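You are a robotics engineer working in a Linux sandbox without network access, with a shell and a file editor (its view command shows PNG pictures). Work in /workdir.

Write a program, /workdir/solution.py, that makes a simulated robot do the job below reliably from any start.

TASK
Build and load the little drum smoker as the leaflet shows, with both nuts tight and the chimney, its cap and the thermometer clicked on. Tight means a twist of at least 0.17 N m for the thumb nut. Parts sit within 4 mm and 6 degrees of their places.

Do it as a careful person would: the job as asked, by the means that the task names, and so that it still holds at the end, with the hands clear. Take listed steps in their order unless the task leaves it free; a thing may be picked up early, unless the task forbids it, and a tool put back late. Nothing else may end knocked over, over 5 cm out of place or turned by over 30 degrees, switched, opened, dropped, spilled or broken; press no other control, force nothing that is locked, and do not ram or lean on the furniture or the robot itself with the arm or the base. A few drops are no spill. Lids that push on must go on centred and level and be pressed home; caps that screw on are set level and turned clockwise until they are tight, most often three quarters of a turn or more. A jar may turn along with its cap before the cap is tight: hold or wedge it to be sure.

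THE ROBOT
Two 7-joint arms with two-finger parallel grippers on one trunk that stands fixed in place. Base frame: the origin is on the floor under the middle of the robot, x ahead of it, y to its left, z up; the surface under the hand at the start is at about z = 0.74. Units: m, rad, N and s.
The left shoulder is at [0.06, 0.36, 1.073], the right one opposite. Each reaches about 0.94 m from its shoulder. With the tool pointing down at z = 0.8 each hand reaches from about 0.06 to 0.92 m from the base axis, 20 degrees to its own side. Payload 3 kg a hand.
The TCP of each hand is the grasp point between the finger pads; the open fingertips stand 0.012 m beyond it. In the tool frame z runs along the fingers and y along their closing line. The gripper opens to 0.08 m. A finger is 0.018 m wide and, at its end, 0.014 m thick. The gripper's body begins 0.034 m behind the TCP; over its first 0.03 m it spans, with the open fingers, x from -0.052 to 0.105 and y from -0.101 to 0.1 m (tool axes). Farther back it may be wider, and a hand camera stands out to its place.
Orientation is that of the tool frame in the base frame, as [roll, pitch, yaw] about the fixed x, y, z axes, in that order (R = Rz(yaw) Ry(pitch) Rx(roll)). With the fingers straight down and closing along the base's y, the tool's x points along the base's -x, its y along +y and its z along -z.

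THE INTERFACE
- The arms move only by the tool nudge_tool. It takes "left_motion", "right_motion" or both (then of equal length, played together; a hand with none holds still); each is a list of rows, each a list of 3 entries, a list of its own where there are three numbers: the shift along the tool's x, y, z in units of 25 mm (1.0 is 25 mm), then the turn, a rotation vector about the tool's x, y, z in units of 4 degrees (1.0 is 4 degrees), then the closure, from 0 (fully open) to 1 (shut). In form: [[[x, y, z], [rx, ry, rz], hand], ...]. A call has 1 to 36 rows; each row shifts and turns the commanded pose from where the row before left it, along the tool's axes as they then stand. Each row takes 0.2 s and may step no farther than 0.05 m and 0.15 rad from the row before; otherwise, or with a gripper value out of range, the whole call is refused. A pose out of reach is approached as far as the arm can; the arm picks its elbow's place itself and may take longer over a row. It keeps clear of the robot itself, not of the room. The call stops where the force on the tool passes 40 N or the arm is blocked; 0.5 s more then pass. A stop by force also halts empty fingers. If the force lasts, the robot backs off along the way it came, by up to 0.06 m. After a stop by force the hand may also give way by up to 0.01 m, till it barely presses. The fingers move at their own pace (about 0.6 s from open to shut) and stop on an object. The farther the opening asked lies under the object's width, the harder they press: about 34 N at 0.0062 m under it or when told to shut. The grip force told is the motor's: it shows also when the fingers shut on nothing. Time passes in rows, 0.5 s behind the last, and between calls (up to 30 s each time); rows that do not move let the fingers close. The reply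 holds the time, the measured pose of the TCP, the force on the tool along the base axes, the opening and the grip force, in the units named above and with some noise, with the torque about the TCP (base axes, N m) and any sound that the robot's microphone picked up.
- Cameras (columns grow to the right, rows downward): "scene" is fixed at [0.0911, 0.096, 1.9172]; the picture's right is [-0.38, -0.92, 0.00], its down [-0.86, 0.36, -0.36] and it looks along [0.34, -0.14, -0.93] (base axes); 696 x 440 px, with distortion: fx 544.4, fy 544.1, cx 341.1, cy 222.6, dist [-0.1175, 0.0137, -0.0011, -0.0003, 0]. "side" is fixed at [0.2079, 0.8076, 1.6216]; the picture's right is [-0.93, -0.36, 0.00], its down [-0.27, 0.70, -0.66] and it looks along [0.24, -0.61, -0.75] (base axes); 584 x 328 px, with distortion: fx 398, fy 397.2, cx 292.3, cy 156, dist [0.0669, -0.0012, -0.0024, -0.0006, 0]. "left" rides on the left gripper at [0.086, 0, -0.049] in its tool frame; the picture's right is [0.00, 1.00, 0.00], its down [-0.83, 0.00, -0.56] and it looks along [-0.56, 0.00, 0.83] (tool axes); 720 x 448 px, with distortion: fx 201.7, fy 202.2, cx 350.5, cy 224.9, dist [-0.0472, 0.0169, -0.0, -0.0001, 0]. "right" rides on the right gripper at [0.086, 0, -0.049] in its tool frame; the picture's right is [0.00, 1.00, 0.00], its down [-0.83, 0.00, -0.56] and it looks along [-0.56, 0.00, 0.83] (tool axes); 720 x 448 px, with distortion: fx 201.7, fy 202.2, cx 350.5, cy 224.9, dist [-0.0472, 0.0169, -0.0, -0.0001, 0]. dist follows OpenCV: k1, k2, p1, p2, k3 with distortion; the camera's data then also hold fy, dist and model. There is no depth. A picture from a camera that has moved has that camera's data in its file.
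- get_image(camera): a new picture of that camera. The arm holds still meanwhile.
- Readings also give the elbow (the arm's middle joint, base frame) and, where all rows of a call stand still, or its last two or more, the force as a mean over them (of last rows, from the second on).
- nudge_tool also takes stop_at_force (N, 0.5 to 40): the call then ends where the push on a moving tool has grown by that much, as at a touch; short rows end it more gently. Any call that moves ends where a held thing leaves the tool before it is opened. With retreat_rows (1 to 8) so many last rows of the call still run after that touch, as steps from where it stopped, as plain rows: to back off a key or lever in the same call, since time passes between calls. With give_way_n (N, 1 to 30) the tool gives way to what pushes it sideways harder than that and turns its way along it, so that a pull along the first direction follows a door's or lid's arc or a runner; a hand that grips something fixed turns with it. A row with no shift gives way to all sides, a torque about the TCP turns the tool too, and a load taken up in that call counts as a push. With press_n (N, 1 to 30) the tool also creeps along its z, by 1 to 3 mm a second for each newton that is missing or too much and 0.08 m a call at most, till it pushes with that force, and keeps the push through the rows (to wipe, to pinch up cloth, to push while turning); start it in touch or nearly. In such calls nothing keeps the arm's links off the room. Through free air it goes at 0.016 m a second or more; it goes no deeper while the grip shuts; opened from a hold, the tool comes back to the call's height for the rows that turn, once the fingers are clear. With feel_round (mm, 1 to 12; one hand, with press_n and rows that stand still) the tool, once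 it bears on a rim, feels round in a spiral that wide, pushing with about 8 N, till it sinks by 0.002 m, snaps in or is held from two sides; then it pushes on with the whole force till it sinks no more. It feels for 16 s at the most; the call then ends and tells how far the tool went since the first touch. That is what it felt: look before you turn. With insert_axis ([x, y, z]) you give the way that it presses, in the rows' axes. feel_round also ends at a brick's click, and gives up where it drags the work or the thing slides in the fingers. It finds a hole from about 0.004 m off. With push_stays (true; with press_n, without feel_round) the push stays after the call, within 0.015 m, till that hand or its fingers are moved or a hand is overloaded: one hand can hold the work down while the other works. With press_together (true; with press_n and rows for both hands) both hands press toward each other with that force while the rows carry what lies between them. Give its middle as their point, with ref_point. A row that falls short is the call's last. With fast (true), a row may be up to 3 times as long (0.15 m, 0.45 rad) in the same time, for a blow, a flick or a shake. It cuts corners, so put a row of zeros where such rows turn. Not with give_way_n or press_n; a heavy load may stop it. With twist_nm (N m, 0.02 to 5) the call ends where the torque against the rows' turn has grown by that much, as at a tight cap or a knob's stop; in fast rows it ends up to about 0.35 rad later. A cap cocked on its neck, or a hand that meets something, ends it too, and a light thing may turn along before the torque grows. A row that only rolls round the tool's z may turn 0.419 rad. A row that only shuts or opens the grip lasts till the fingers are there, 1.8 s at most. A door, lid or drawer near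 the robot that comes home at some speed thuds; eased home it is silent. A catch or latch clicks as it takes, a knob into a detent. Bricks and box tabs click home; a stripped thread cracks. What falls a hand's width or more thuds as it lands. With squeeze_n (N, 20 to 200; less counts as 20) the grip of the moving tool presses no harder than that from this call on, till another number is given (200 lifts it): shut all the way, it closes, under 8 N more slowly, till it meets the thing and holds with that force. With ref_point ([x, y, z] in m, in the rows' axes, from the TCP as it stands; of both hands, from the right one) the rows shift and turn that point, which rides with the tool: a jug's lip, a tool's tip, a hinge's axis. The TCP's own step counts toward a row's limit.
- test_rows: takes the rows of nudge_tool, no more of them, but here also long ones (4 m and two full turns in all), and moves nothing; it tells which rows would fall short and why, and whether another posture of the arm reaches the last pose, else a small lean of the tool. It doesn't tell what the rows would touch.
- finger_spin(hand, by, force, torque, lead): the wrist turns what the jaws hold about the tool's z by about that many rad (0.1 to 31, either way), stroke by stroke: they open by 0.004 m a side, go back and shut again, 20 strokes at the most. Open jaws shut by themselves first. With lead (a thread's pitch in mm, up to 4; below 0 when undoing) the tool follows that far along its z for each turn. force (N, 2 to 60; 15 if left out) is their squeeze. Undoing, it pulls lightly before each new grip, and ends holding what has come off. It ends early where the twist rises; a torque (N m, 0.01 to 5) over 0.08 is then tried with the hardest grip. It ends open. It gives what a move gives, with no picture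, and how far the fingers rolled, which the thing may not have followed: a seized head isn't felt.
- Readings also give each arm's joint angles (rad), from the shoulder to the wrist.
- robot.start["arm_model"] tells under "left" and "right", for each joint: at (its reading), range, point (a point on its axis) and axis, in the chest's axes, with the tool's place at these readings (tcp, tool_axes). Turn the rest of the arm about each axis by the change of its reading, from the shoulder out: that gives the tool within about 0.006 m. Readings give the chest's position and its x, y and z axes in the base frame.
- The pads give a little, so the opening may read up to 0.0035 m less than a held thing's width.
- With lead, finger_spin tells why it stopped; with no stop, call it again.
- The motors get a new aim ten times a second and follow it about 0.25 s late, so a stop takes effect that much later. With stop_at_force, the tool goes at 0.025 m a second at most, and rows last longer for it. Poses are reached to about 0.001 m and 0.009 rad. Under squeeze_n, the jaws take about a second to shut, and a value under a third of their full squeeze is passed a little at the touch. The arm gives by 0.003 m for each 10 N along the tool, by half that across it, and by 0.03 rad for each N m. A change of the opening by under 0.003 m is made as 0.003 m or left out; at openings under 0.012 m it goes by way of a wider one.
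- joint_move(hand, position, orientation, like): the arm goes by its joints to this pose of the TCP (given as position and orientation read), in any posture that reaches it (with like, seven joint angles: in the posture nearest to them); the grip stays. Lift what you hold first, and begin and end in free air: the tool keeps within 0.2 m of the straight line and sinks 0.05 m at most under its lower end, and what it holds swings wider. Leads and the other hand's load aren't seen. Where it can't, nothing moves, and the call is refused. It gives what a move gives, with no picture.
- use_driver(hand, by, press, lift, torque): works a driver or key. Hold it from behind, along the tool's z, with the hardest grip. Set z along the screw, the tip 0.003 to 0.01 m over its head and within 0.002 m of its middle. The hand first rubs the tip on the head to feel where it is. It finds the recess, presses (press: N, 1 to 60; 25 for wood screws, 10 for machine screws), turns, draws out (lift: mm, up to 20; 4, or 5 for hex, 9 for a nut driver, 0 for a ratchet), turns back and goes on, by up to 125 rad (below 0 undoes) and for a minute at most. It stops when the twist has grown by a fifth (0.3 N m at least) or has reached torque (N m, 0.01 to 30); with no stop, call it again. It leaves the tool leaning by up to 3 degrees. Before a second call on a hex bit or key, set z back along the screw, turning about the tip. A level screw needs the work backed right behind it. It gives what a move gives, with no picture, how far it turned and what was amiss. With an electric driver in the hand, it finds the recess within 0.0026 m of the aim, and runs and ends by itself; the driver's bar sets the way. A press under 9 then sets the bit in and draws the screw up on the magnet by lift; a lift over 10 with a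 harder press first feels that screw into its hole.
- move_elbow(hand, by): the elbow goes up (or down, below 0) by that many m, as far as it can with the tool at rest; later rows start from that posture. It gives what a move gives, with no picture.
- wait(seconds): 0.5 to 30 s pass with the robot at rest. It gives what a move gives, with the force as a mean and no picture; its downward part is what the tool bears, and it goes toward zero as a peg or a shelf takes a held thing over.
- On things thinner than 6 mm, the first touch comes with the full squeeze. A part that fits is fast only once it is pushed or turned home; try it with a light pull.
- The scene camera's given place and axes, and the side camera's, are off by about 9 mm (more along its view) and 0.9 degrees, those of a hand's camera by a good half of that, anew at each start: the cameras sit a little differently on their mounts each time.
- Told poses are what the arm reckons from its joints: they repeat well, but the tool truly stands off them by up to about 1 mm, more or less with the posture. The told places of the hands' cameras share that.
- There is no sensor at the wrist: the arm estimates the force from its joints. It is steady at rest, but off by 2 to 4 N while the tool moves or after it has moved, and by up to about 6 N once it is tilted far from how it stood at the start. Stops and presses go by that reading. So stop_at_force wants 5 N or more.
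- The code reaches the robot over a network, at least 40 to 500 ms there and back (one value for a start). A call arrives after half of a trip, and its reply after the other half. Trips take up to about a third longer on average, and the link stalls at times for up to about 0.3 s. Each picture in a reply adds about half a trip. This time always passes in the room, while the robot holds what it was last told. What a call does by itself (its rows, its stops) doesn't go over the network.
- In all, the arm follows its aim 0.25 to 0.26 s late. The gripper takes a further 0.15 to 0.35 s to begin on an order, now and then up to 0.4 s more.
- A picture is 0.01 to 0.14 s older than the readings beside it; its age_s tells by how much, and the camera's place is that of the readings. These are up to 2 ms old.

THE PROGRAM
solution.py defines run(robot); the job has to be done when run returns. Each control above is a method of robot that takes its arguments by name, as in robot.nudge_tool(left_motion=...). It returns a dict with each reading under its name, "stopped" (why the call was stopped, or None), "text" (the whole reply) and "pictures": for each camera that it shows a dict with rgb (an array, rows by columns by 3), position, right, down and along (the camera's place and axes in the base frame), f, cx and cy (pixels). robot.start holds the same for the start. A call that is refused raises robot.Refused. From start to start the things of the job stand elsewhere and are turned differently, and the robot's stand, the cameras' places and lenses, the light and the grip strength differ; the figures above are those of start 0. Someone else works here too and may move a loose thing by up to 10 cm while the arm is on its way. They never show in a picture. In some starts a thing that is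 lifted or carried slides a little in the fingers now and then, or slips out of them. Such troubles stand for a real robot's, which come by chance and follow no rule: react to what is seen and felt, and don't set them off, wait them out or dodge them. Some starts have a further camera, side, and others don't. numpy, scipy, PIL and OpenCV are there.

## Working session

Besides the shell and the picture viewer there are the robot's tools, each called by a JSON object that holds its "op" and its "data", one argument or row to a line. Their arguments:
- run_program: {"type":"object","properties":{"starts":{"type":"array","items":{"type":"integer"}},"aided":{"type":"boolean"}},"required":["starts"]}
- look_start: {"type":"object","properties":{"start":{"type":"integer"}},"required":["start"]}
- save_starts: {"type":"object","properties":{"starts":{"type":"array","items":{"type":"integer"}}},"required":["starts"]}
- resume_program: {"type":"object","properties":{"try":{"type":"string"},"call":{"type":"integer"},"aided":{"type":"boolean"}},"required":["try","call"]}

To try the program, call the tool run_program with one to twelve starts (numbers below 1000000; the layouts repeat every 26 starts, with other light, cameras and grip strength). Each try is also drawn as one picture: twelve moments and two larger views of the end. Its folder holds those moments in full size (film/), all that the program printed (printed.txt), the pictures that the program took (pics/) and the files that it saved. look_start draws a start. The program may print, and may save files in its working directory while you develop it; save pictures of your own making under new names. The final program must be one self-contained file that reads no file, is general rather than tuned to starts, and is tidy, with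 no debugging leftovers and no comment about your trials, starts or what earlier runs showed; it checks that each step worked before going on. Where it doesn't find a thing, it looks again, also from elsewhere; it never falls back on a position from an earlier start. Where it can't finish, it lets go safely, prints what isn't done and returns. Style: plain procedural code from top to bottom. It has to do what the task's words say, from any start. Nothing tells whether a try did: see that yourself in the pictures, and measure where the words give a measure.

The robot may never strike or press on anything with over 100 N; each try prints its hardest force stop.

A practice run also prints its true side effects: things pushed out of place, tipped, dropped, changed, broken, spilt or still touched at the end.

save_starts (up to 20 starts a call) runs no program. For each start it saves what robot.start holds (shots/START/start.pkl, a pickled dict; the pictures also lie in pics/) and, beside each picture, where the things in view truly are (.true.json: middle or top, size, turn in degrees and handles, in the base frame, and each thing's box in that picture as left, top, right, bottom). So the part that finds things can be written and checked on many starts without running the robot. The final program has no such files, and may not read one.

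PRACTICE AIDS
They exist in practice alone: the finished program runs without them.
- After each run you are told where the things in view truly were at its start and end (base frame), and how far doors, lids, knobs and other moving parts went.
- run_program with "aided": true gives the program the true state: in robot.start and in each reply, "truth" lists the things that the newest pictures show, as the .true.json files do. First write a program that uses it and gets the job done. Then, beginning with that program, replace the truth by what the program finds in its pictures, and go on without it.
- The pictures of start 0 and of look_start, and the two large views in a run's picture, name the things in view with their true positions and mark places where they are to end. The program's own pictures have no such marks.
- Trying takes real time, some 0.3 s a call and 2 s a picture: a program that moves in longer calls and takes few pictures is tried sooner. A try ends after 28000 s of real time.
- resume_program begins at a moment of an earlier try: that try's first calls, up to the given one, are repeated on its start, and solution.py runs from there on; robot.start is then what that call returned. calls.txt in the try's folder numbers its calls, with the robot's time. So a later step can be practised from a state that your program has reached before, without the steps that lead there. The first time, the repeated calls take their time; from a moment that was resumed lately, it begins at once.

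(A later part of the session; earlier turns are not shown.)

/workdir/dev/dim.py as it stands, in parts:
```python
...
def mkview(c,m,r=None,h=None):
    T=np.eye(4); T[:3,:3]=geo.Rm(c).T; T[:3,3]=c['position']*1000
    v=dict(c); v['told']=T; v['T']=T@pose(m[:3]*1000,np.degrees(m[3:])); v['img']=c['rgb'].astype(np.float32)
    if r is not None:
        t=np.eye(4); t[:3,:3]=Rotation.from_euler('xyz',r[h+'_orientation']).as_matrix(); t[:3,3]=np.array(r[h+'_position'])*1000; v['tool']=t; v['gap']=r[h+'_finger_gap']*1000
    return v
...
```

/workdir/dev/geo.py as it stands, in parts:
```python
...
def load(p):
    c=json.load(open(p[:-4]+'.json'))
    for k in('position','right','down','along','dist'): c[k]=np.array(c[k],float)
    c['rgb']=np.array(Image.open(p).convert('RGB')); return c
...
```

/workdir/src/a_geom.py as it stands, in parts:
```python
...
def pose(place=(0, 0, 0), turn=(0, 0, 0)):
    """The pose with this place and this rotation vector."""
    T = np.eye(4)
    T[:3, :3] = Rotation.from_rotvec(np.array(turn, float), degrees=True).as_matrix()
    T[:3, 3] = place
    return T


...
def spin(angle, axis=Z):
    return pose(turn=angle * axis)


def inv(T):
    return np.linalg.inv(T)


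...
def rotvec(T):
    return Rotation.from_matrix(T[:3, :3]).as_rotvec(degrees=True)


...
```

```bash
cd /workdir; cat dev/dim.py; cat dev/t5.py; cat dev/geo.py; cat dev/mont.py; cat solution.py | tail -50
```

```text
import sys; sys.path.insert(0,'/workdir/src'); sys.path.insert(0,'/workdir/dev')
from a_geom import *
import pickle,glob,geo
from PIL import Image, ImageDraw
np.set_printoptions(precision=2,suppress=True,linewidth=170)
def mkview(c,m,r=None,h=None):
    T=np.eye(4); T[:3,:3]=geo.Rm(c).T; T[:3,3]=c['position']*1000
    v=dict(c); v['told']=T; v['T']=T@pose(m[:3]*1000,np.degrees(m[3:])); v['img']=c['rgb'].astype(np.float32)
    if r is not None:
        t=np.eye(4); t[:3,:3]=Rotation.from_euler('xyz',r[h+'_orientation']).as_matrix(); t[:3,3]=np.array(r[h+'_position'])*1000; v['tool']=t; v['gap']=r[h+'_finger_gap']*1000
    return v
def proj(v,P,T=None):
    q=apply(inv(v['T'] if T is None else T),P); z=np.maximum(q[...,2],1e-3); x,y=q[...,0]/z,q[...,1]/z; k1,k2,p1,p2,k3=v['dist']; r=x*x+y*y
    s=1+k1*r+k2*r*r
    return np.stack([v['f']*(x*s+2*p1*x*y+p2*(r+2*x*x))+v['cx'],v['fy']*(y*s+p1*(r+2*y*y)+2*p2*x*y)+v['cy']],-1)
def search(v,uv,t,reach):
    n=np.c_[-t[:,1],t[:,0]]; s=np.arange(-reach-1.5,reach+1.6,0.5)
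    prof=0
    for a in(-1.2,0,1.2):
        q=(uv[:,None]+a*t[:,None]+s[None,:,None]*n[:,None]).astype(np.float32)
        prof=prof+cv2.remap(v['img'],q[...,0],q[...,1],cv2.INTER_CUBIC,borderMode=cv2.BORDER_REPLICATE)/3
    g=np.linalg.norm(prof[:,4:]-prof[:,:-4]+prof[:,3:-1]-prof[:,1:-3],axis=2)/3; s=s[2:-2]
    pk=(g[:,1:-1]>=g[:,2:])&(g[:,1:-1]>g[:,:-2])
    sc=np.where(pk,np.sqrt(g[:,1:-1])*np.exp(-(s[1:-1]/reach)**2*1.5),0); k=sc.argmax(1)+1; i=np.arange(len(uv))
    a,b,c=g[i,k-1],g[i,k],g[i,k+1]
    return s[k]+0.25*(a-c)/np.minimum(a-2*b+c,-1e-6),np.where(sc.max(1)>0,b,0),n
def vis(solids,T,v,step,hand=True):
    eye=apply(inv(T),v['T'][:3,3]); P,Tg,O=edges(solids,eye,step)
    ok=np.isinf(first_hit(solids,P,unit(eye-P))[0]); W=apply(T,P); uv=proj(v,W)
    ok&=(uv[:,0]>3)&(uv[:,0]<716)&(uv[:,1]>3)&(uv[:,1]<444)&(apply(inv(v['T']),W)[:,2]>10)
    if hand: ok&=(uv[:,1]<385)&~((uv[:,1]>278)&(np.abs(np.abs(uv[:,0]-352)-130)<70))
    t=unit(proj(v,W+Tg@T[:3,:3].T*.1)-uv)
    return ok,uv,t,O,P
def dimfit(model,x0,views,step=2.5,reaches=(6,4,3,2,2,1.5,1.5),sd=None,names=None,quiet=False):
    """model(x)->(solids,T). edge correspondence across perturbation by nearest model point"""
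    from scipy.spatial import cKDTree
    x=np.array(x0,float); sd=np.full(len(x),2.) if sd is None else np.array(sd,float)
    for reach in reaches:
        A=[];B=[];Wt=[]
        for v in views:
            so,T=model(x); ok,uv,t,O,P=vis(so,T,v,step)
            if ok.sum()<3: continue
            d,g,n=search(v,uv[ok],t[ok],reach); J=[]
            for k in range(len(x)):
                y=x.copy(); y[k]+=1e-4; s2,T2=model(y); P2=edges(s2,apply(inv(T2),v['T'][:3,3]),step)[0]
                P2=P2[ok] if len(P2)==len(P) else P2[cKDTree(P2).query(P[ok])[1]]
                j=((proj(v,apply(T2,P2))-uv[ok])*n).sum(1)/1e-4; J.append(np.where(np.abs(j)<50,j,0))
            A.append(np.array(J).T);B.append(d);Wt.append(np.clip(g/15,0,1)**2)
        A,B,Wt=np.vstack(A),np.concatenate(B),np.concatenate(Wt); dx=np.zeros(len(x))
        for it in range(6):
            w=Wt/(1+((B-A@dx)/(reach/3))**2)**2
            H=A.T@(A*w[:,None])+np.diag(2/sd**2); dx=np.linalg.solve(H,A.T@(w*B)+2*(np.array(x0)-x)/sd**2)
        x+=dx
    if not quiet: print(' '.join('%s=%.1f'%(n,a) for n,a in zip(names.split(),x)),' rms %.2f'%np.sqrt((w*(B-A@dx)**2).sum()/w.sum()))
    return x
def overlay(items,out,size=460,cols=3,step=2.5,hand=True):
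    tiles=[]
    for v,so,T in items:
        ok,uv,t,O,P=vis(so,T,v,step,hand); u=uv[ok]
        if len(u)<3: continue
        c=(u.min(0)+u.max(0))/2; r=max((u.max(0)-u.min(0)).max()/2+8,20); k=size/(2*r)
        im=cv2.warpAffine(v['rgb'],np.array([[-k,0,k*(c[0]+r)],[0,-k,k*(c[1]+r)]]),(size,size),flags=cv2.INTER_CUBIC)
        im=(255*(im/255.)**0.7).astype(np.uint8)
        for p,o in zip(u,O[ok]): cv2.circle(im,tuple(np.round(k*(c+r-p)*8).astype(int)),8,(0,255,255) if o else (255,0,255),-1,cv2.LINE_AA,3)
        tiles.append(im)
    while len(tiles)%cols: tiles.append(np.zeros_like(tiles[0]))
    Image.fromarray(np.vstack([np.hstack(tiles[i:i+cols]) for i in range(0,len(tiles),cols)])).save(out)
M1=pickle.load(open('/workdir/dev/m1.pkl','rb'))
def V(n,run='005_start0',M=None):
    f=glob.glob(f'/workdir/runs/{run}/pics/{n:03d}_*.png')[0]; return mkview(geo.load(f),(M or M1)[0,'left' if 'left' in f else 'right'])
def logviews(s,h):
    L=pickle.load(open(f'/workdir/runs/006_start{s}/log.pkl','rb')); return [mkview(c,M1[s,h],r,h) for hh,r,c in L if hh==h]
from dim import *
def wire(x,g):
    xf,zt,t,t2,xb,z0,t3=x[1:]; L=[]
    for s in(-1,1):
        y=lambda a:x[0]+s*(g/2+a)
        L+=[((xf,y(2),zt),(xf,y(t2-1.5),zt)),((xf,y(t),z0+2),(xf,y(t),zt-2)),((xf,y(t2),z0+2),(xf,y(t2),zt-2)),((xb,y(1.5),z0),(xb,y(t3-1.5),z0)),((xb+2,y(t3),z0),(xf-2,y(t3),z0))]
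    L=np.array(L,float); k=np.linspace(0,1,8)[None,:,None]
    return (L[:,:1]*(1-k)+L[:,1:]*k).reshape(-1,3),np.repeat(unit(L[:,1]-L[:,0]),8,0)
tiles=[];res=[]
for s in(0,4,13):
  for h in('right','left'):
    vs=logviews(s,h)[14:19]; ws=[]
    for v in vs:
        w=dict(v); w['T']=inv(v['tool'])@v['T']; ws.append(w)
    x0=np.array([0,10,9.5,8,13,-7.5,-6,7]); x=x0.copy()
    for reach in(7,5,4,3,2,2,1.5,1.5):
        A=[];B=[];Wt=[]
        for v in ws:
            P,T=wire(x,v['gap']); uv=proj(v,P); t=unit(proj(v,P+T*.1)-uv)
            d,g,n=search(v,uv,t,reach); J=[((proj(v,wire(x+1e-4*e,v['gap'])[0])-uv)*n).sum(1)/1e-4 for e in np.eye(len(x))]
            A.append(np.array(J).T);B.append(d);Wt.append(np.clip(g/25,0,1)**2)
        A,B,Wt=np.vstack(A),np.concatenate(B),np.concatenate(Wt); dx=np.zeros(len(x)); sd=np.array([3,3,3,1,1,3,3,1])
        for _ in range(6):
            w=Wt/(1+((B-A@dx)/(reach/3))**2)**2; dx=np.linalg.solve(A.T@(A*w[:,None])+np.diag(1/sd**2),A.T@(w*B)+(x0-x)/sd**2)
        x+=dx
    print(s,h,x,np.sqrt((w*(B-A@dx)**2).sum()/w.sum())); res.append(x)
    v=ws[2]; u=proj(v,wire(x,v['gap'])[0]); c=u.mean(0); r=62; k=460/(2*r)
    im=cv2.warpAffine(v['rgb'],np.array([[-k,0,k*(c[0]+r)],[0,-k,k*(c[1]+r/2)]]),(460,230),flags=cv2.INTER_CUBIC)
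    for p in u: cv2.circle(im,tuple(np.round(k*(c+[r,r/2]-p)*8).astype(int)),8,(0,255,255),-1,cv2.LINE_AA,3)
    tiles.append(im)
print(np.mean(res,0))
Image.fromarray(np.vstack([np.hstack(tiles[:3]),np.hstack(tiles[3:])])).save('../v/a.png')
for h in('right','left'): print(h,np.array([(inv(v['tool'])@v['told'])[:3,3] for s in(0,4,13) for v in logviews(s,h)[::6]]).T)
import numpy as np, cv2, json, pickle
from PIL import Image
def load(p):
    c=json.load(open(p[:-4]+'.json'))
    for k in('position','right','down','along','dist'): c[k]=np.array(c[k],float)
    c['rgb']=np.array(Image.open(p).convert('RGB')); return c
def Rm(c):
    u,_,vt=np.linalg.svd(np.array([c['right'],c['down'],c['along']])); return u@vt
def K(c): return np.array([[c['f'],0,c['cx']],[0,c['fy'],c['cy']],[0,0,1]])
def proj(c,P):
    P=np.asarray(P,float); q=(P-c['position'])@Rm(c).T
    x,y=q[...,0]/q[...,2],q[...,1]/q[...,2]; k1,k2,p1,p2,k3=c['dist']; r=x*x+y*y
    s=1+k1*r+k2*r*r+k3*r**3
    return np.stack([c['f']*(x*s+2*p1*x*y+p2*(r+2*x*x))+c['cx'],c['fy']*(y*s+p1*(r+2*y*y)+2*p2*x*y)+c['cy']],-1)
def ray(c,uv):
    uv=np.asarray(uv,float); n=cv2.undistortPointsIter(uv.reshape(-1,1,2),K(c),c['dist'],None,None,(3,50,1e-9)).reshape(-1,2)
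    d=np.c_[n,np.ones(len(n))]@Rm(c); d/=np.linalg.norm(d,axis=1)[:,None]; return d.reshape(uv.shape[:-1]+(3,))
def onz(c,uv,z):
    d=ray(c,uv); return c['position']+d*((z-c['position'][2])/d[...,2])[...,None]
def tri(obs):
    A=np.zeros((3,3));b=np.zeros(3)
    for c,uv in obs:
        d=ray(c,uv);M=np.eye(3)-np.outer(d,d);A+=M;b+=M@c['position']
    P=np.linalg.solve(A,b); return P,[np.round(proj(c,P)-uv,1) for c,uv in obs]
import sys
from PIL import Image, ImageDraw
# usage: mont.py out cols scale crop(l,t,r,b|-) rot files...
out,cols,sc,crop,rot=sys.argv[1],int(sys.argv[2]),float(sys.argv[3]),sys.argv[4],int(sys.argv[5])
ims=[]
for f in sys.argv[6:]:
    im=Image.open(f).convert('RGB')
    if crop!='-': im=im.crop(tuple(map(int,crop.split(','))))
    if rot: im=im.rotate(rot,expand=True)
    im=im.resize((int(im.width*sc),int(im.height*sc)),Image.LANCZOS)
    ImageDraw.Draw(im).text((3,3),f.split('/')[-1],fill=(255,255,0)); ims.append(im)
w=max(i.width for i in ims);h=max(i.height for i in ims)
W=Image.new('RGB',(w*cols,h*((len(ims)+cols-1)//cols)))
for i,im in enumerate(ims): W.paste(im,((i%cols)*w,(i//cols)*h))
W.save(out)
def down(yaw=0,pitch=0,roll=0):
    return Rot.from_euler('z',yaw,degrees=True).as_matrix()@Rot.from_euler('y',-pitch,degrees=True).as_matrix()@Rot.from_euler('x',roll,degrees=True).as_matrix()@np.diag([-1.,1,-1])
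def rows_to(p,R,q,Q,g,step=0.04,turn=0.13):
    w=Rot.from_matrix(R.T@Q).as_rotvec()
    n=max(1,int(np.ceil(max(np.linalg.norm(q-p)/step,np.linalg.norm(w)/turn))))
    out=[]
    for i in range(n):
        Ri=R@Rot.from_rotvec(w*i/n).as_matrix()
        out.append([(Ri.T@(q-p)/n/0.025).tolist(),(np.degrees(w)/n/4).tolist(),g])
    return out
G={'left':0,'right':0}
def go(h,q,Q=None,g=None,step=0.04,**kw):
    p,R=pose(h)
    if Q is None: Q=R
    if g is not None: G[h]=g
    rows=rows_to(p,R,np.array(q,float),Q,G[h],step)
    for i in range(0,len(rows),36):
        r=note(S['robot'].nudge_tool(**{h+'_motion':rows[i:i+36]},**kw))
        if r['stopped']: print('STOP',r['stopped']); break
    p,R=pose(h)
    if S.get("v"): print(h,p,r[h+"_wrist_force"])
    return r
CAM=np.array([0.086,0,-0.049]); AL=np.array([-0.562,0,0.827])
def snap(h):
    r=S['robot'].get_image(camera=h); return r['pictures'][h]
def look(h,target,dist,Q):
    c=np.array(target)-Q@AL*dist
    go(h,c-Q@CAM,Q); return snap(h)
def at(h,p,yaw=0,pitch=0,roll=0,g=None):
    r=go(h,p,down(yaw,pitch,roll),g)
    if np.linalg.norm(pose(h)[0]-p)>0.004: print('short',p,pose(h)[0],r['text'][:300].split('clock')[0], r['text'].split('chest axes')[1][60:])
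    return r
def run(robot):
    S['robot']=robot; note(robot.start)
    h='right'
    go('left',[0.45,0.55,1.1],down())
    at(h,[0.55,-0.55,0.95],0,0,0,1)
    for yaw,pitch,roll in((0,0,0),(0,20,0),(0,30,0),(0,40,0),(0,50,0),(0,0,0),(0,-30,0),(0,-40,0),(0,-50,0),(0,-60,0),(0,0,0),(0,0,20),(0,0,30),(0,0,40)):
        x=0.55 if pitch>=0 else 0.45
        at(h,[x,-0.55,0.85],yaw,pitch,roll)
        r=go(h,[x,-0.55,0.73],None,step=0.01,stop_at_force=8)
        p,R=pose(h); print(pitch,roll,'z %.1f'%((p[2]-0.74)*1000),'down in tool',R.T@[0,0,-1],r[h+'_wrist_force'],r[h+'_torque'])
        go(h,p+[0,0,0.06])
    at(h,[0.5,-0.4,0.95],0,0,0,0)
    print(robot.test_rows(right_motion=rows_to(*pose(h),np.array([0.9,0.2,0.85]),down(),0,step=4,turn=4)))
    for p,y,pt in(([0.375,-0.225,0.80],65,20),([0.375,-0.225,0.79],65,30),([0.39,-0.20,0.95],0,0),([0.375,-0.19,0.82],-115,15),([0.39,-0.20,0.95],0,0),([0.6,-0.1,1.0],0,0)):
        at(h,p,y,pt); snap(h)
    for p in([0.835,-0.03,0.915],[0.83,-0.01,0.91],[0.825,-0.05,0.90],[0.85,0.0,0.95]):
        at(h,p,0,27); snap(h)
    at(h,[0.6,-0.1,1.0])
```

```bash
cd /workdir; ls runs/005_start0/pics | grep png | tr '\n' ' '; ls shots/0 shots/0/pics; python dev/mont.py v/a.png 2 1.1 - 0 shots/0/pics/000_scene.png shots/0/pics/000_side.png shots/0/pics/000_left.png shots/0/pics/000_right.png; cat shots/0/pics/000_scene.true.json | head -c 3000
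```

```text
000_left.png 000_right.png 000_scene.png 000_side.png 004_right.png 006_right.png 008_right.png 011_right.png 013_right.png 016_right.png 018_right.png 021_right.png 023_right.png 026_right.png 028_right.png 031_right.png 033_right.png 035_right.png 038_right.png 040_right.png 042_right.png 045_right.png 047_right.png 050_right.png 053_right.png 055_right.png 057_right.png 060_right.png 064_left.png 066_left.png 069_left.png 071_left.png 074_left.png 076_left.png 080_left.png 082_left.png 085_left.png 088_left.png 091_left.png 093_left.png 097_left.png shots/0:
pics
start.pkl

shots/0/pics:
000_left.json
000_left.png
000_left.true.json
000_right.json
000_right.png
000_right.true.json
000_scene.json
000_scene.png
000_scene.true.json
000_side.json
000_side.png
000_side.true.json
{"time_s": 0.0, "things": [{"name": "charcoal basket", "centre": [0.438, -0.307, 0.762], "size": [0.132, 0.132, 0.021], "yaw": 93.0, "tilt": 0, "foot_top_z": [0.752, 0.773], "box": [426, 193, 485, 250]}, {"name": "briquette", "centre": [0.725, -0.139, 0.769], "size": [0.031, 0.033, 0.034], "yaw": -84.0, "tilt": 0, "foot_top_z": [0.752, 0.786], "box": [332, 133, 346, 151]}, {"name": "briquette", "centre": [0.665, -0.139, 0.769], "size": [0.031, 0.033, 0.034], "yaw": -124.0, "tilt": 0, "foot_top_z": [0.752, 0.786], "box": [342, 153, 356, 171]}, {"name": "briquette", "centre": [0.551, -0.165, 0.769], "size": [0.031, 0.033, 0.034], "yaw": -143.0, "tilt": 0, "foot_top_z": [0.752, 0.786], "box": [370, 190, 386, 208]}, {"name": "briquette", "centre": [0.39, -0.141, 0.769], "size": [0.031, 0.033, 0.034], "yaw": -10.0, "tilt": 0, "foot_top_z": [0.752, 0.786], "box": [389, 256, 405, 275]}, {"name": "hickory chunk", "centre": [0.456, -0.203, 0.771], "size": [0.028, 0.027, 0.038], "yaw": -74.0, "tilt":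 0, "foot_top_z": [0.752, 0.79], "box": [404, 220, 418, 238]}, {"name": "smoker drum", "centre": [0.505, 0.456, 0.812], "size": [0.264, 0.15, 0.12], "yaw": -4.0, "tilt": 0, "foot_top_z": [0.752, 0.872], "box": [100, 274, 159, 378]}, {"name": "hanging rod", "centre": [0.411, 0.12, 0.767], "size": [0.13, 0.01, 0.01], "yaw": -90.0, "tilt": 9, "foot_top_z": [0.761, 0.773], "box": [251, 287, 310, 313]}, {"name": "hanging rod", "centre": [0.466, 0.12, 0.767], "size": [0.13, 0.01, 0.01], "yaw": -90.0, "tilt": 9, "foot_top_z": [0.761, 0.773], "box": [244, 264, 301, 289]}, {"name": "sausage hanger", "centre": [0.537, 0.26, 0.817], "size": [0.022, 0.068, 0.103], "yaw": 0.0, "tilt": 0, "foot_top_z": [0.766, 0.869], "box": [176, 250, 210, 272]}, {"name": "sausage hanger", "centre": [0.577, 0.26, 0.817], "size": [0.022, 0.068, 0.103], "yaw": 0.0, "tilt": 0, "foot_top_z": [0.766, 0.869], "box": [171, 233, 204, 254]}, {"name": "sausage hanger", "centre": [0.617, 0.26, 0.817], "size": [0.022, 0.068, 0.103], "yaw": 0.0, "tilt": 0, "foot_top_z": [0.766, 0.869], "box": [167, 217, 199, 237]}, {"name": "sausage hanger", "centre": [0.657, 0.26, 0.817], "size": [0.022, 0.068, 0.103], "yaw": 0.0, "tilt": 0, "foot_top_z": [0.766, 0.869], "box": [164, 202, 194, 226]}, {"name": "smoker lid", "centre": [0.707, -0.313, 0.785], "size": [0.159, 0.159, 0.066], "yaw": -146.0, "tilt": 0, "foot_top_z": [0.752, 0.818], "box": [375, 109, 439, 157]}, {"name": "thumb nut", "centre": [0.373, 0.0, 0.763], "size": [0.025, 0.025, 0.022], "yaw": 140.0, "tilt": 0, "foot_top_z": [0.752, 0.774], "box": [334, 290, 346, 302]}, {"name": "thumb nut", "centre": [0.472, -0.005, 0.763], "size": [0.025, 0.025, 0.022], "yaw": -90.0, "tilt": 0, "foot_top_z": [0.752, 0.774], "box": [320, 248, 331, 261]}]}
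```

View /workdir/v/a.png

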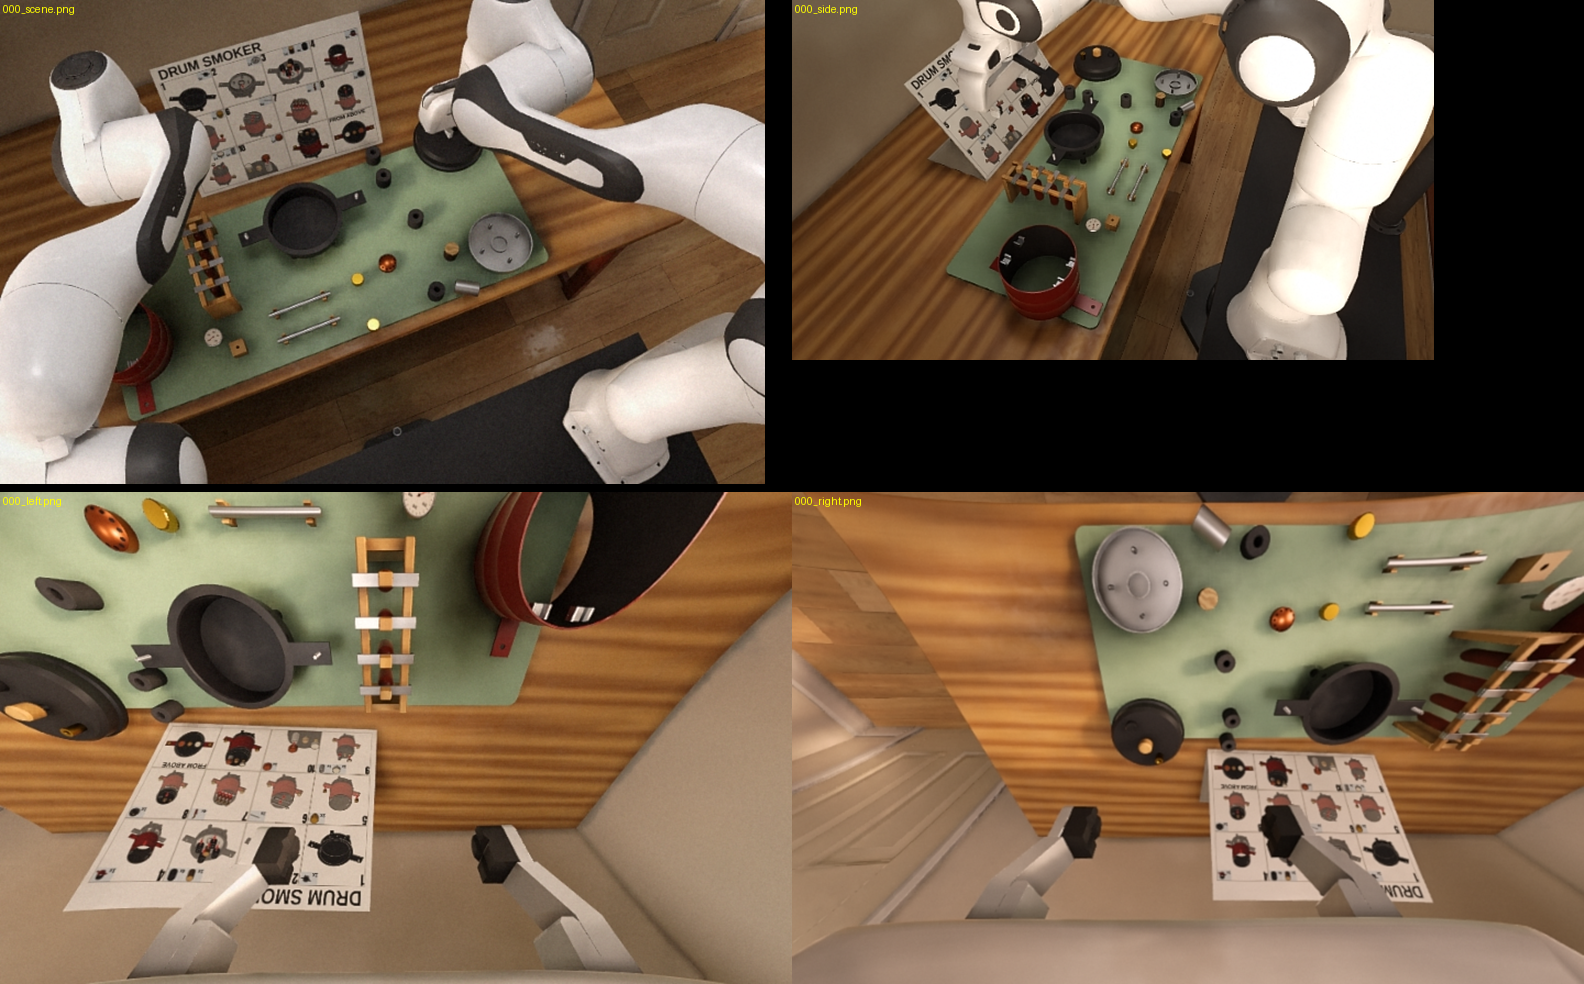

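```bash
cd /workdir; P=runs/005_start0/pics; python dev/mont.py v/a.png 4 0.66 - 180 $P/004* $P/006*g $P/008*g $P/011*g $P/013*g $P/016*g $P/018*g $P/021*g $P/023*g $P/026*g $P/028*g $P/031*g $P/033*g $P/035*g $P/038*g $P/040*g 2>&1 | tail -1; ls $P/*.png | sed -n '5,24p' | xargs python dev/mont.py v/a.png 4 0.66 - 180;  ls $P/*.png | sed -n '25,44p' | xargs python dev/mont.py v/b.png 4 0.66 - 180
```

```text
PIL.UnidentifiedImageError: cannot identify image file 'runs/005_start0/pics/004_right.json'
```

View /workdir/v/a.png

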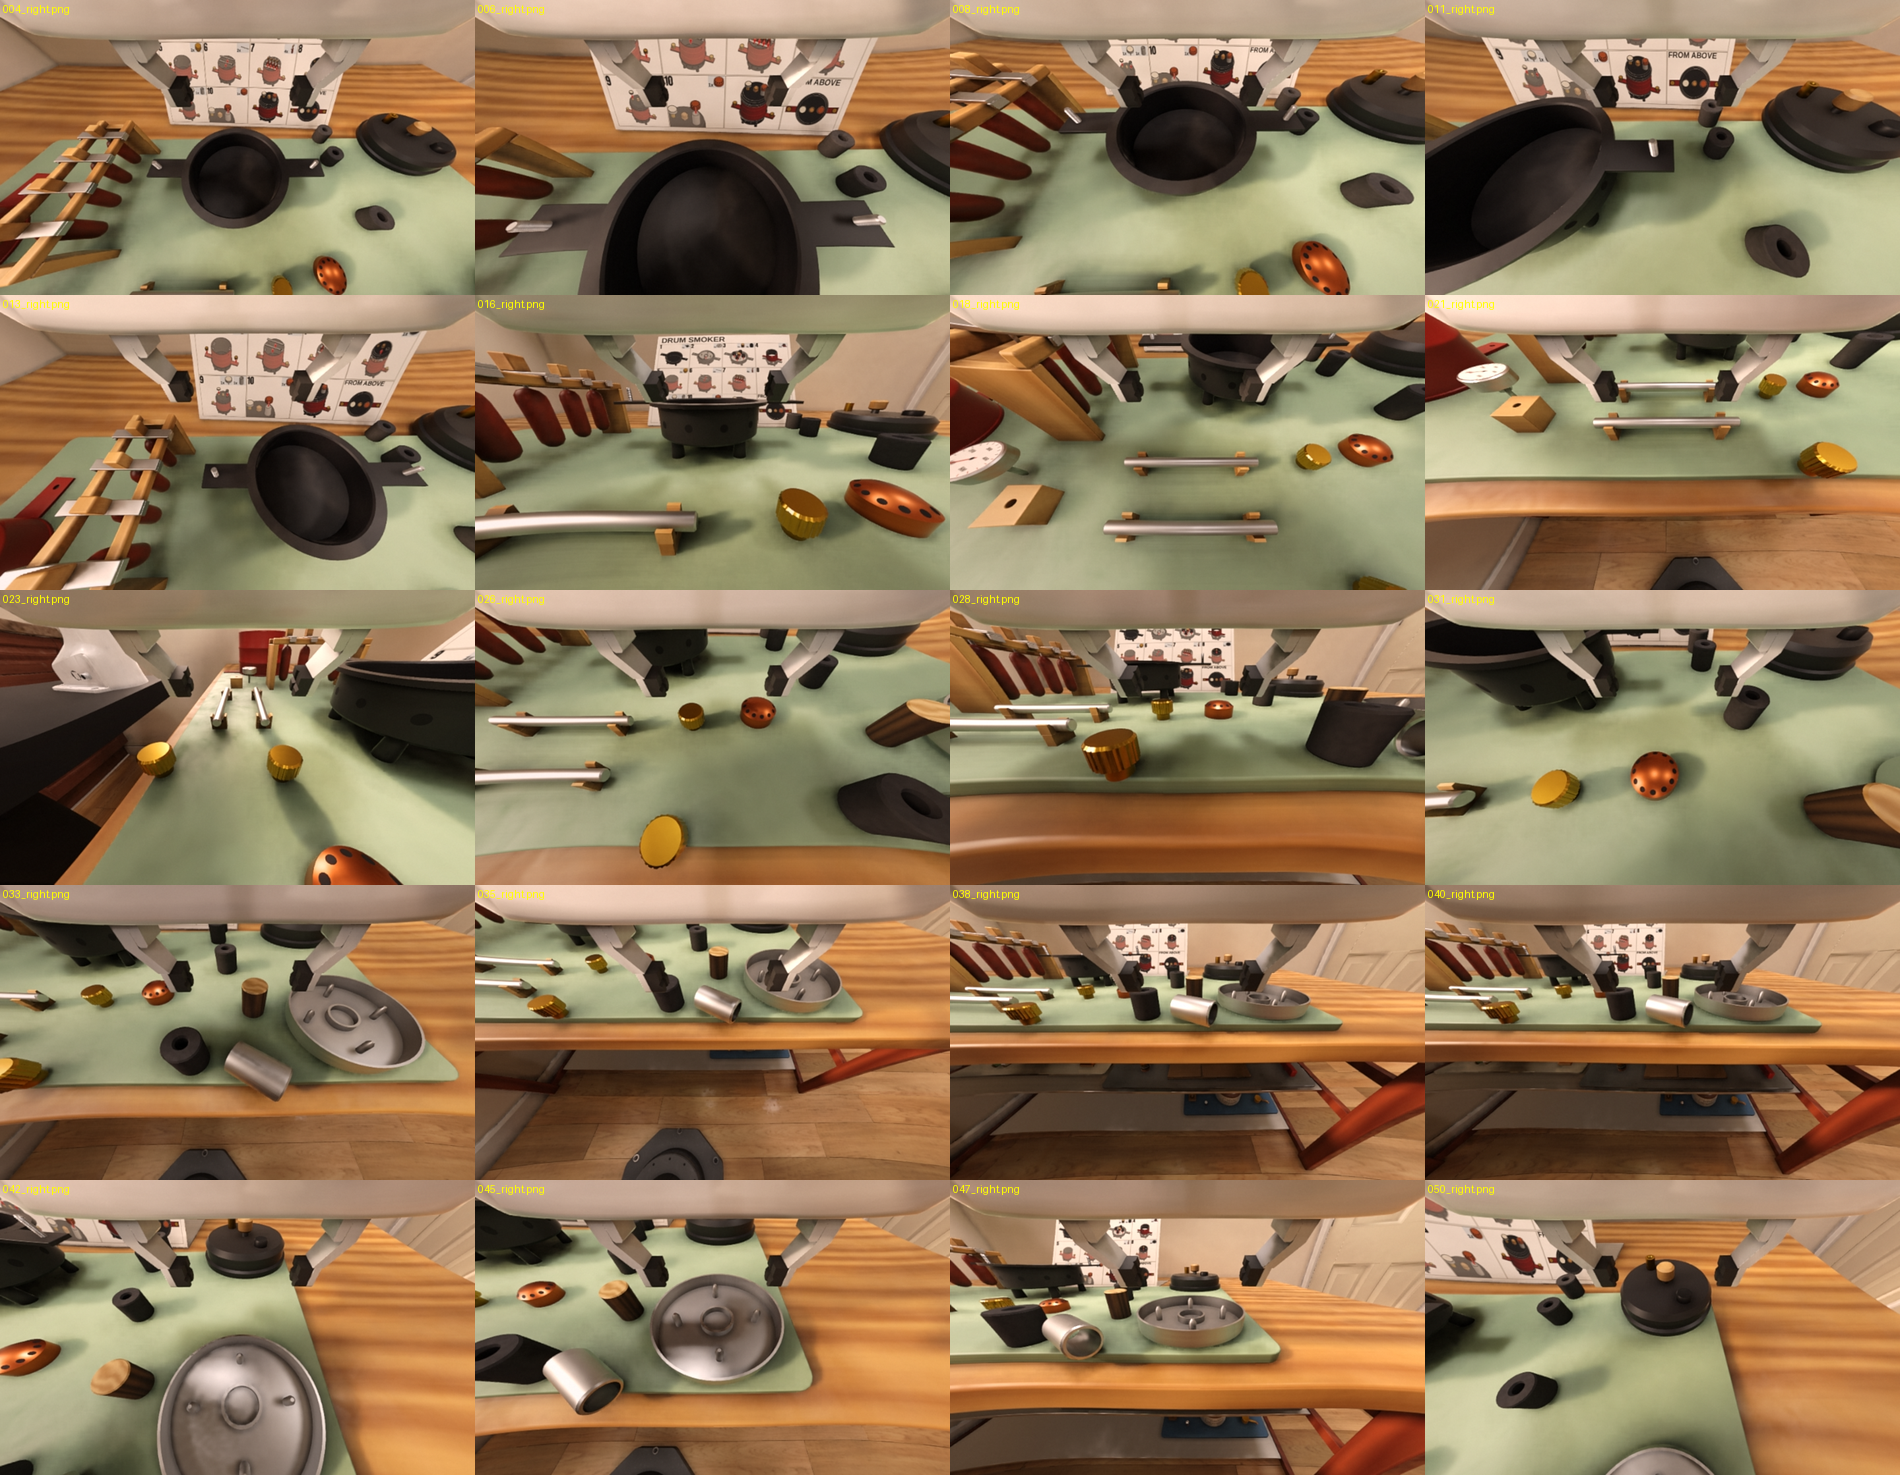

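View /workdir/v/b.png

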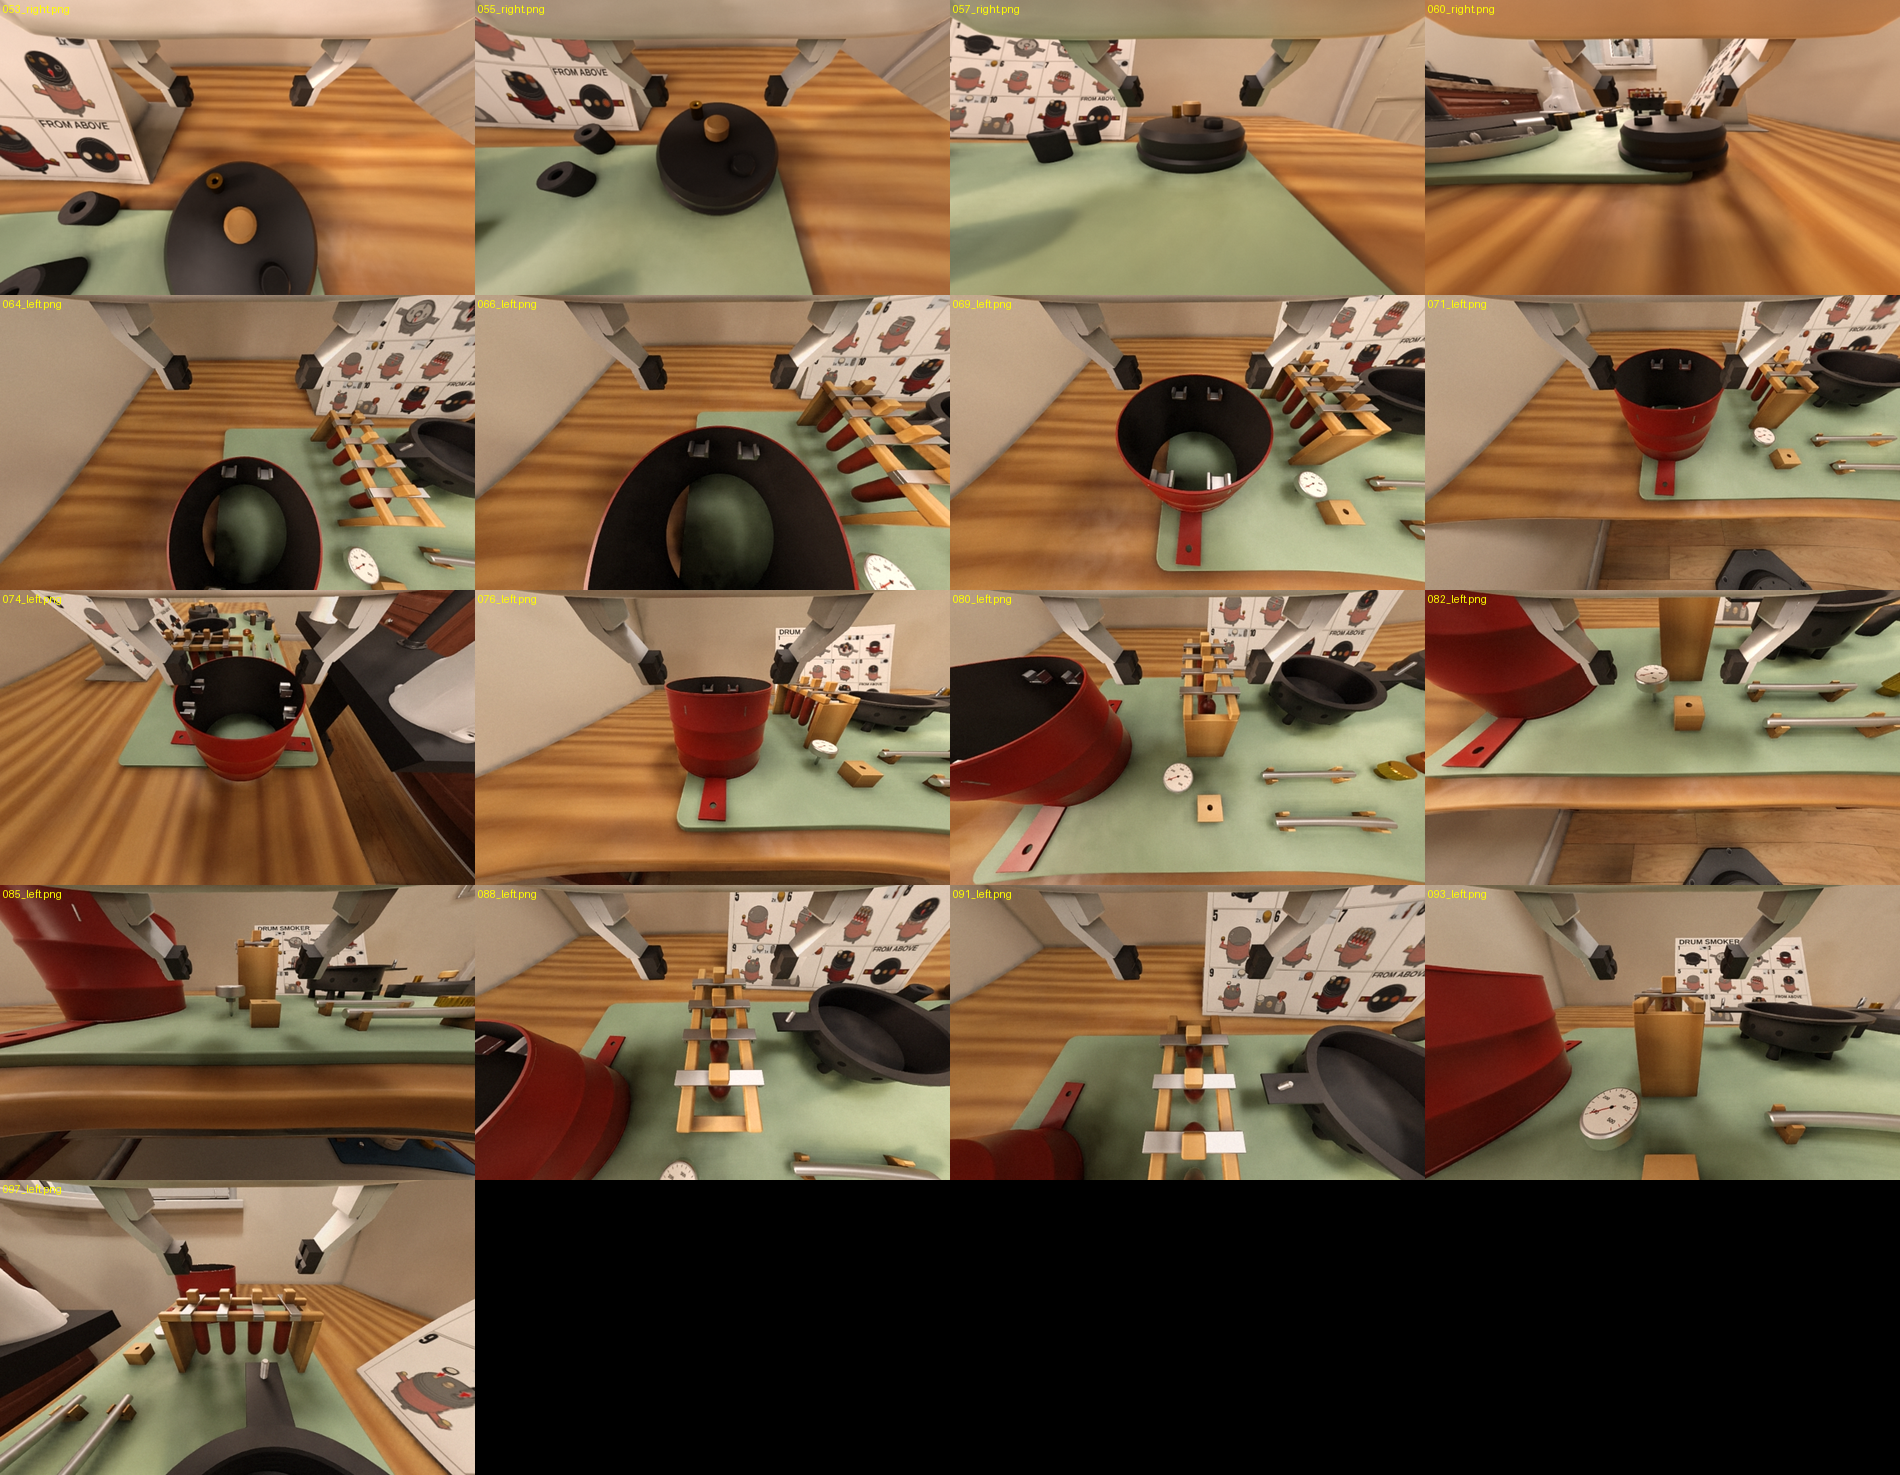

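```bash
cd /workdir/dev; cat > t8.py <<'E'
from dim import *
for s in range(0,26,2):
    st=pickle.load(open(f'../shots/{s}/start.pkl','rb')); o=[]
    for h in('left','right'):
        c=st['pictures'][h]; c={k:(np.array(v) if isinstance(v,list) else v) for k,v in c.items()}
        v=mkview(c,np.zeros(6),st,h); M=inv(v['tool'])@v['told']; o+=[np.r_[M[:3,3],rotvec(inv(pose(turn=(0,-34.2,0))@spin(90))@M)],np.round([c['f'],c['cx'],c['cy']]),v['tool'][:3,3].round()]
    print(s,*o)
print(st.keys(), c.keys(), st['left_position'],st['left_orientation'],c['position'],c['right'],c['along'],st['left_finger_gap'])
print(st['arm_model']['left'])
E
python t8.py; sed -n 1,12p ../runs/007_start0/calls.txt; cat ../runs/007_start0/printed.txt | cut -c1-250
```

```text
0 [ 87.     0.09 -48.6    0.01  -0.04  -0.03] [202. 350. 225.] [ 639.  259. 1082.] [ 86.5   -0.21 -48.7   -0.02  -0.07   0.05] [202. 350. 225.] [ 535. -246. 1112.]
2 [ 86.4    0.77 -48.77  -0.02  -0.01  -0.1 ] [202. 350. 225.] [ 456.  241. 1066.] [ 86.8   -0.24 -48.8   -0.07   0.02  -0.08] [202. 350. 225.] [ 542. -184. 1062.]
4 [ 85.6   -0.62 -48.6   -0.04   0.01  -0.03] [202. 350. 225.] [ 675.  133. 1058.] [ 85.5   -0.27 -48.6   -0.07   0.04  -0.  ] [202. 350. 225.] [ 480. -328. 1104.]
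6 [ 86.8    0.11 -48.4    0.04  -0.02   0.01] [202. 350. 225.] [ 495.  272. 1068.] [ 86.6   -0.53 -48.9    0.04  -0.01  -0.05] [202. 350. 225.] [ 482. -234. 1128.]
8 [ 85.7    0.58 -48.5   -0.02  -0.05  -0.09] [202. 350. 225.] [ 668.  170. 1048.] [ 86.3    0.87 -48.5   -0.    -0.09  -0.02] [202. 350. 225.] [ 441. -302. 1090.]
10 [ 86.6   -0.23 -48.5   -0.03  -0.01  -0.01] [202. 350. 225.] [ 640.  141. 1063.] [ 86.5   -1.16 -48.62  -0.01   0.06   0.03] [202. 350. 225.] [ 452. -333. 1027.]
12 [ 86.4    0.97 -48.8   -0.     0.01   0.  ] [202. 350. 225.] [ 516.  270. 1029.] [ 86.5    0.11 -48.8    0.01   0.03   0.02] [202. 350. 225.] [ 626. -186. 1051.]
14 [ 85.5    0.73 -48.4   -0.03   0.03  -0.  ] [202. 350. 225.] [ 648.  161. 1086.] [ 86.3    1.01 -48.8   -0.05   0.02  -0.03] [202. 350. 225.] [ 495. -321. 1127.]
16 [ 85.3   -0.59 -48.77   0.04   0.09   0.04] [202. 350. 225.] [ 573.  341. 1060.] [ 84.9    0.32 -48.3    0.04   0.11   0.01] [202. 350. 225.] [ 515. -182. 1027.]
18 [ 85.8   -0.93 -48.7   -0.     0.08  -0.13] [202. 350. 225.] [ 660.  192. 1054.] [ 85.2   -0.08 -48.87   0.06   0.13  -0.07] [202. 350. 225.] [ 499. -230. 1062.]
20 [ 86.2    0.57 -48.5   -0.03   0.03   0.05] [202. 350. 225.] [ 630.  225. 1045.] [ 86.5    0.07 -48.83  -0.04   0.02   0.08] [202. 350. 225.] [ 558. -257. 1067.]
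22 [ 86.7   -0.32 -48.5   -0.01  -0.07   0.03] [202. 350. 225.] [ 617.  145. 1075.] [ 86.2   -0.41 -49.     0.    -0.02   0.04] [202. 350. 225.] [ 529. -318. 1071.]
24 [ 87.1    0.19 -48.6    0.02  -0.06  -0.01] [202. 350. 225.] [ 516.  159. 1076.] [ 86.3   -0.38 -48.6    0.03  -0.06   0.02] [202. 350. 225.] [ 561. -396. 1088.]
dict_keys(['stopped', 'text', 'clock', 'left_position', 'left_orientation', 'left_wrist_force', 'left_torque', 'left_finger_gap', 'left_finger_force', 'left_joint angles', 'left_elbow', 'right_position', 'right_orientation', 'right_wrist_force', 'right_torque', 'right_finger_gap', 'right_finger_force', 'right_joint angles', 'right_elbow', 'chest position', 'chest axes', 'pictures', 'arm_model']) dict_keys(['position', 'right', 'down', 'along', 'f', 'cx', 'cy', 'fy', 'dist', 'model', 'age_s', 'rgb']) [0.5158, 0.1586, 1.0761] [3.141, 0.0, -3.142] [ 0.47 -0.4   1.14] [-0.  1. -0.] [ 0.56 -0.   -0.83] 0.0799
{'at': [0.32114, -0.15062, 0.09146, 2.22896, 0.01536, 1.06203, 0.40387], 'range': [[-2.86234, 2.86234], [-1.72788, 1.72788], [-2.86234, 2.86234], [0.10472, 3.03687], [-2.86234, 2.86234], [-0.57596, 3.12414], [-3.64774, 2.07694]], 'point': [[0.06, 0.36, 0.0], [0.06, 0.36, 0.0], [0.015, 0.375, 0.3124], [0.0897, 0.3422, 0.3247], [0.4346, 0.1933, 0.21], [0.4346, 0.1933, 0.21], [0.5156, 0.1587, 0.103]], 'axis': [[0.0, 0.0, -1.0], [0.3157, 0.9489, 0.0], [0.1424, -0.0474, -0.9887], [0.4, 0.9164, 0.0137], [-0.8033, 0.3434, 0.4865], [0.3932, 0.9195, 0.0002], [-0.0006, 0.0, 1.0]], 'slides': [False, False, False, False, False, False, False], 'tcp': [0.5156, 0.1587, 0.003], 'tool_axes': [[-1.0, 0.0002, -0.0006], [0.0002, 1.0, 0.0], [0.0006, 0.0, -1.0]]}
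1 2.5 s nudge_tool
2 6.0 s nudge_tool
3 8.2 s nudge_tool
4 13.5 s nudge_tool
5 14.8 s nudge_tool
6 16.4 s nudge_tool
7 21.6 s nudge_tool
8 22.8 s nudge_tool
9 24.9 s nudge_tool
10 30.1 s nudge_tool
11 32.1 s nudge_tool
12 33.5 s nudge_tool
STOP stopped in row 11 (right hand): the force on the tool changed by as much as was asked; the commanded pose now lies on the row's line, as far along as the tool got
0 0 z 12.6 down in tool [-0.002  -0.0016  1.    ] [-0.2, 0.2, 0.6] [0.06, -0.01, 0.16]
STOP stopped in row 12 (right hand): the force on the tool changed by as much as was asked; the commanded pose now lies on the row's line, as far along as the tool got
20 0 z 14.7 down in tool [0.3354 0.0062 0.9421] [-2.8, 0.1, 1.9] [0.19, -0.06, 0.15]
STOP stopped in row 12 (right hand): the force on the tool changed by as much as was asked; the commanded pose now lies on the row's line, as far along as the tool got
30 0 z 15.3 down in tool [ 0.5012 -0.0048  0.8653] [-1.8, 0.5, 2.8] [0.14, 0.01, 0.08]
40 0 z 50.1 down in tool [0.6388 0.0012 0.7693] [-2.3, -0.9, 0.9] [0.14, -0.13, 0.18]
50 0 z 105.1 down in tool [ 0.7229 -0.0225  0.6906] [-2.1, 0.5, -0.5] [0.05, -0.16, 0.12]
STOP stopped in row 12 (right hand): the force on the tool changed by as much as was asked; the commanded pose now lies on the row's line, as far along as the tool got
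0 0 z 12.6 down in tool [ 0.001  -0.0016  1.    ] [-0.2, -0.6, -0.1] [0.2, 0.0, 0.1]
STOP stopped in row 11 (right hand): the force on the tool passed its limit at 40 N (the readings are from after the stop); the commanded pose is now the measured one
-30 0 z 15.4 down in tool [-0.4986 -0.0014  0.8668] [-1.0, 0.7, -0.2] [-0.09, -0.2, 0.12]
STOP stopped in row 11 (right hand): the force on the tool changed by as much as was asked; the commanded pose now lies on the row's line, as far along as the tool got
-40 0 z 15.3 down in tool [-0.6465 -0.0005  0.7629] [-0.2, 0.2, -0.9] [-0.04, -0.05, 0.27]
STOP stopped in row 12 (right hand): the force on the tool changed by as much as was asked; the commanded pose now lies on the row's line, as far along as the tool got
-50 0 z 14.8 down in tool [-0.7682  0.001   0.6402] [-0.2, 2.0, -0.8] [-0.16, 0.1, 0.42]
STOP stopped in row 11 (right hand): the force on the tool changed by as much as was asked; the commanded pose now lies on the row's line, as far along as the tool got
-60 0 z 22.5 down in tool [-0.8644 -0.0008  0.5028] [0.0, 1.8, 1.3] [-0.07, -0.23, 0.48]
STOP stopped in row 12 (right hand): the force on the tool changed by as much as was asked; the commanded pose now lies on the row's line, as far along as the tool got
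0 0 z 12.5 down in tool [-0.002  -0.0006  1.    ] [-1.0, 0.6, 0.7] [0.04, -0.04, 0.15]
STOP stopped in row 11 (right hand): the force on the tool changed by as much as was asked; the commanded pose now lies on the row's line, as far along as the tool got
0 20 z 16.7 down in tool [-0.002  -0.3406  0.9402] [-0.7, 0.8, 1.0] [-0.06, -0.06, 0.2]
STOP stopped in row 11 (right hand): the force on the tool changed by as much as was asked; the commanded pose now lies on the row's line, as far along as the tool got
0 30 z 17.7 down in tool [ 0.002  -0.4983  0.867 ] [-2.5, 0.6, 1.0] [-0.11, -0.15, 0.03]
STOP stopped in row 10 (right hand): the force on the tool changed by as much as was asked; the commanded pose now lies on the row's line, as far along as the tool got
0 40 z 33.0 down in tool [-0.002  -0.637   0.7709] [-2.2, 0.7, 2.7] [-0.33, 0.07, 0.07]
{'stopped': None, 'text': 'right hand would fall short: row 1 (row 1: the arm is stretched; short by 0.225 m and 0.0 rad; no clear posture reaches the last pose from here)', 'right hand would fall short': 'row 1 (row 1: the arm is stretched; short by
```

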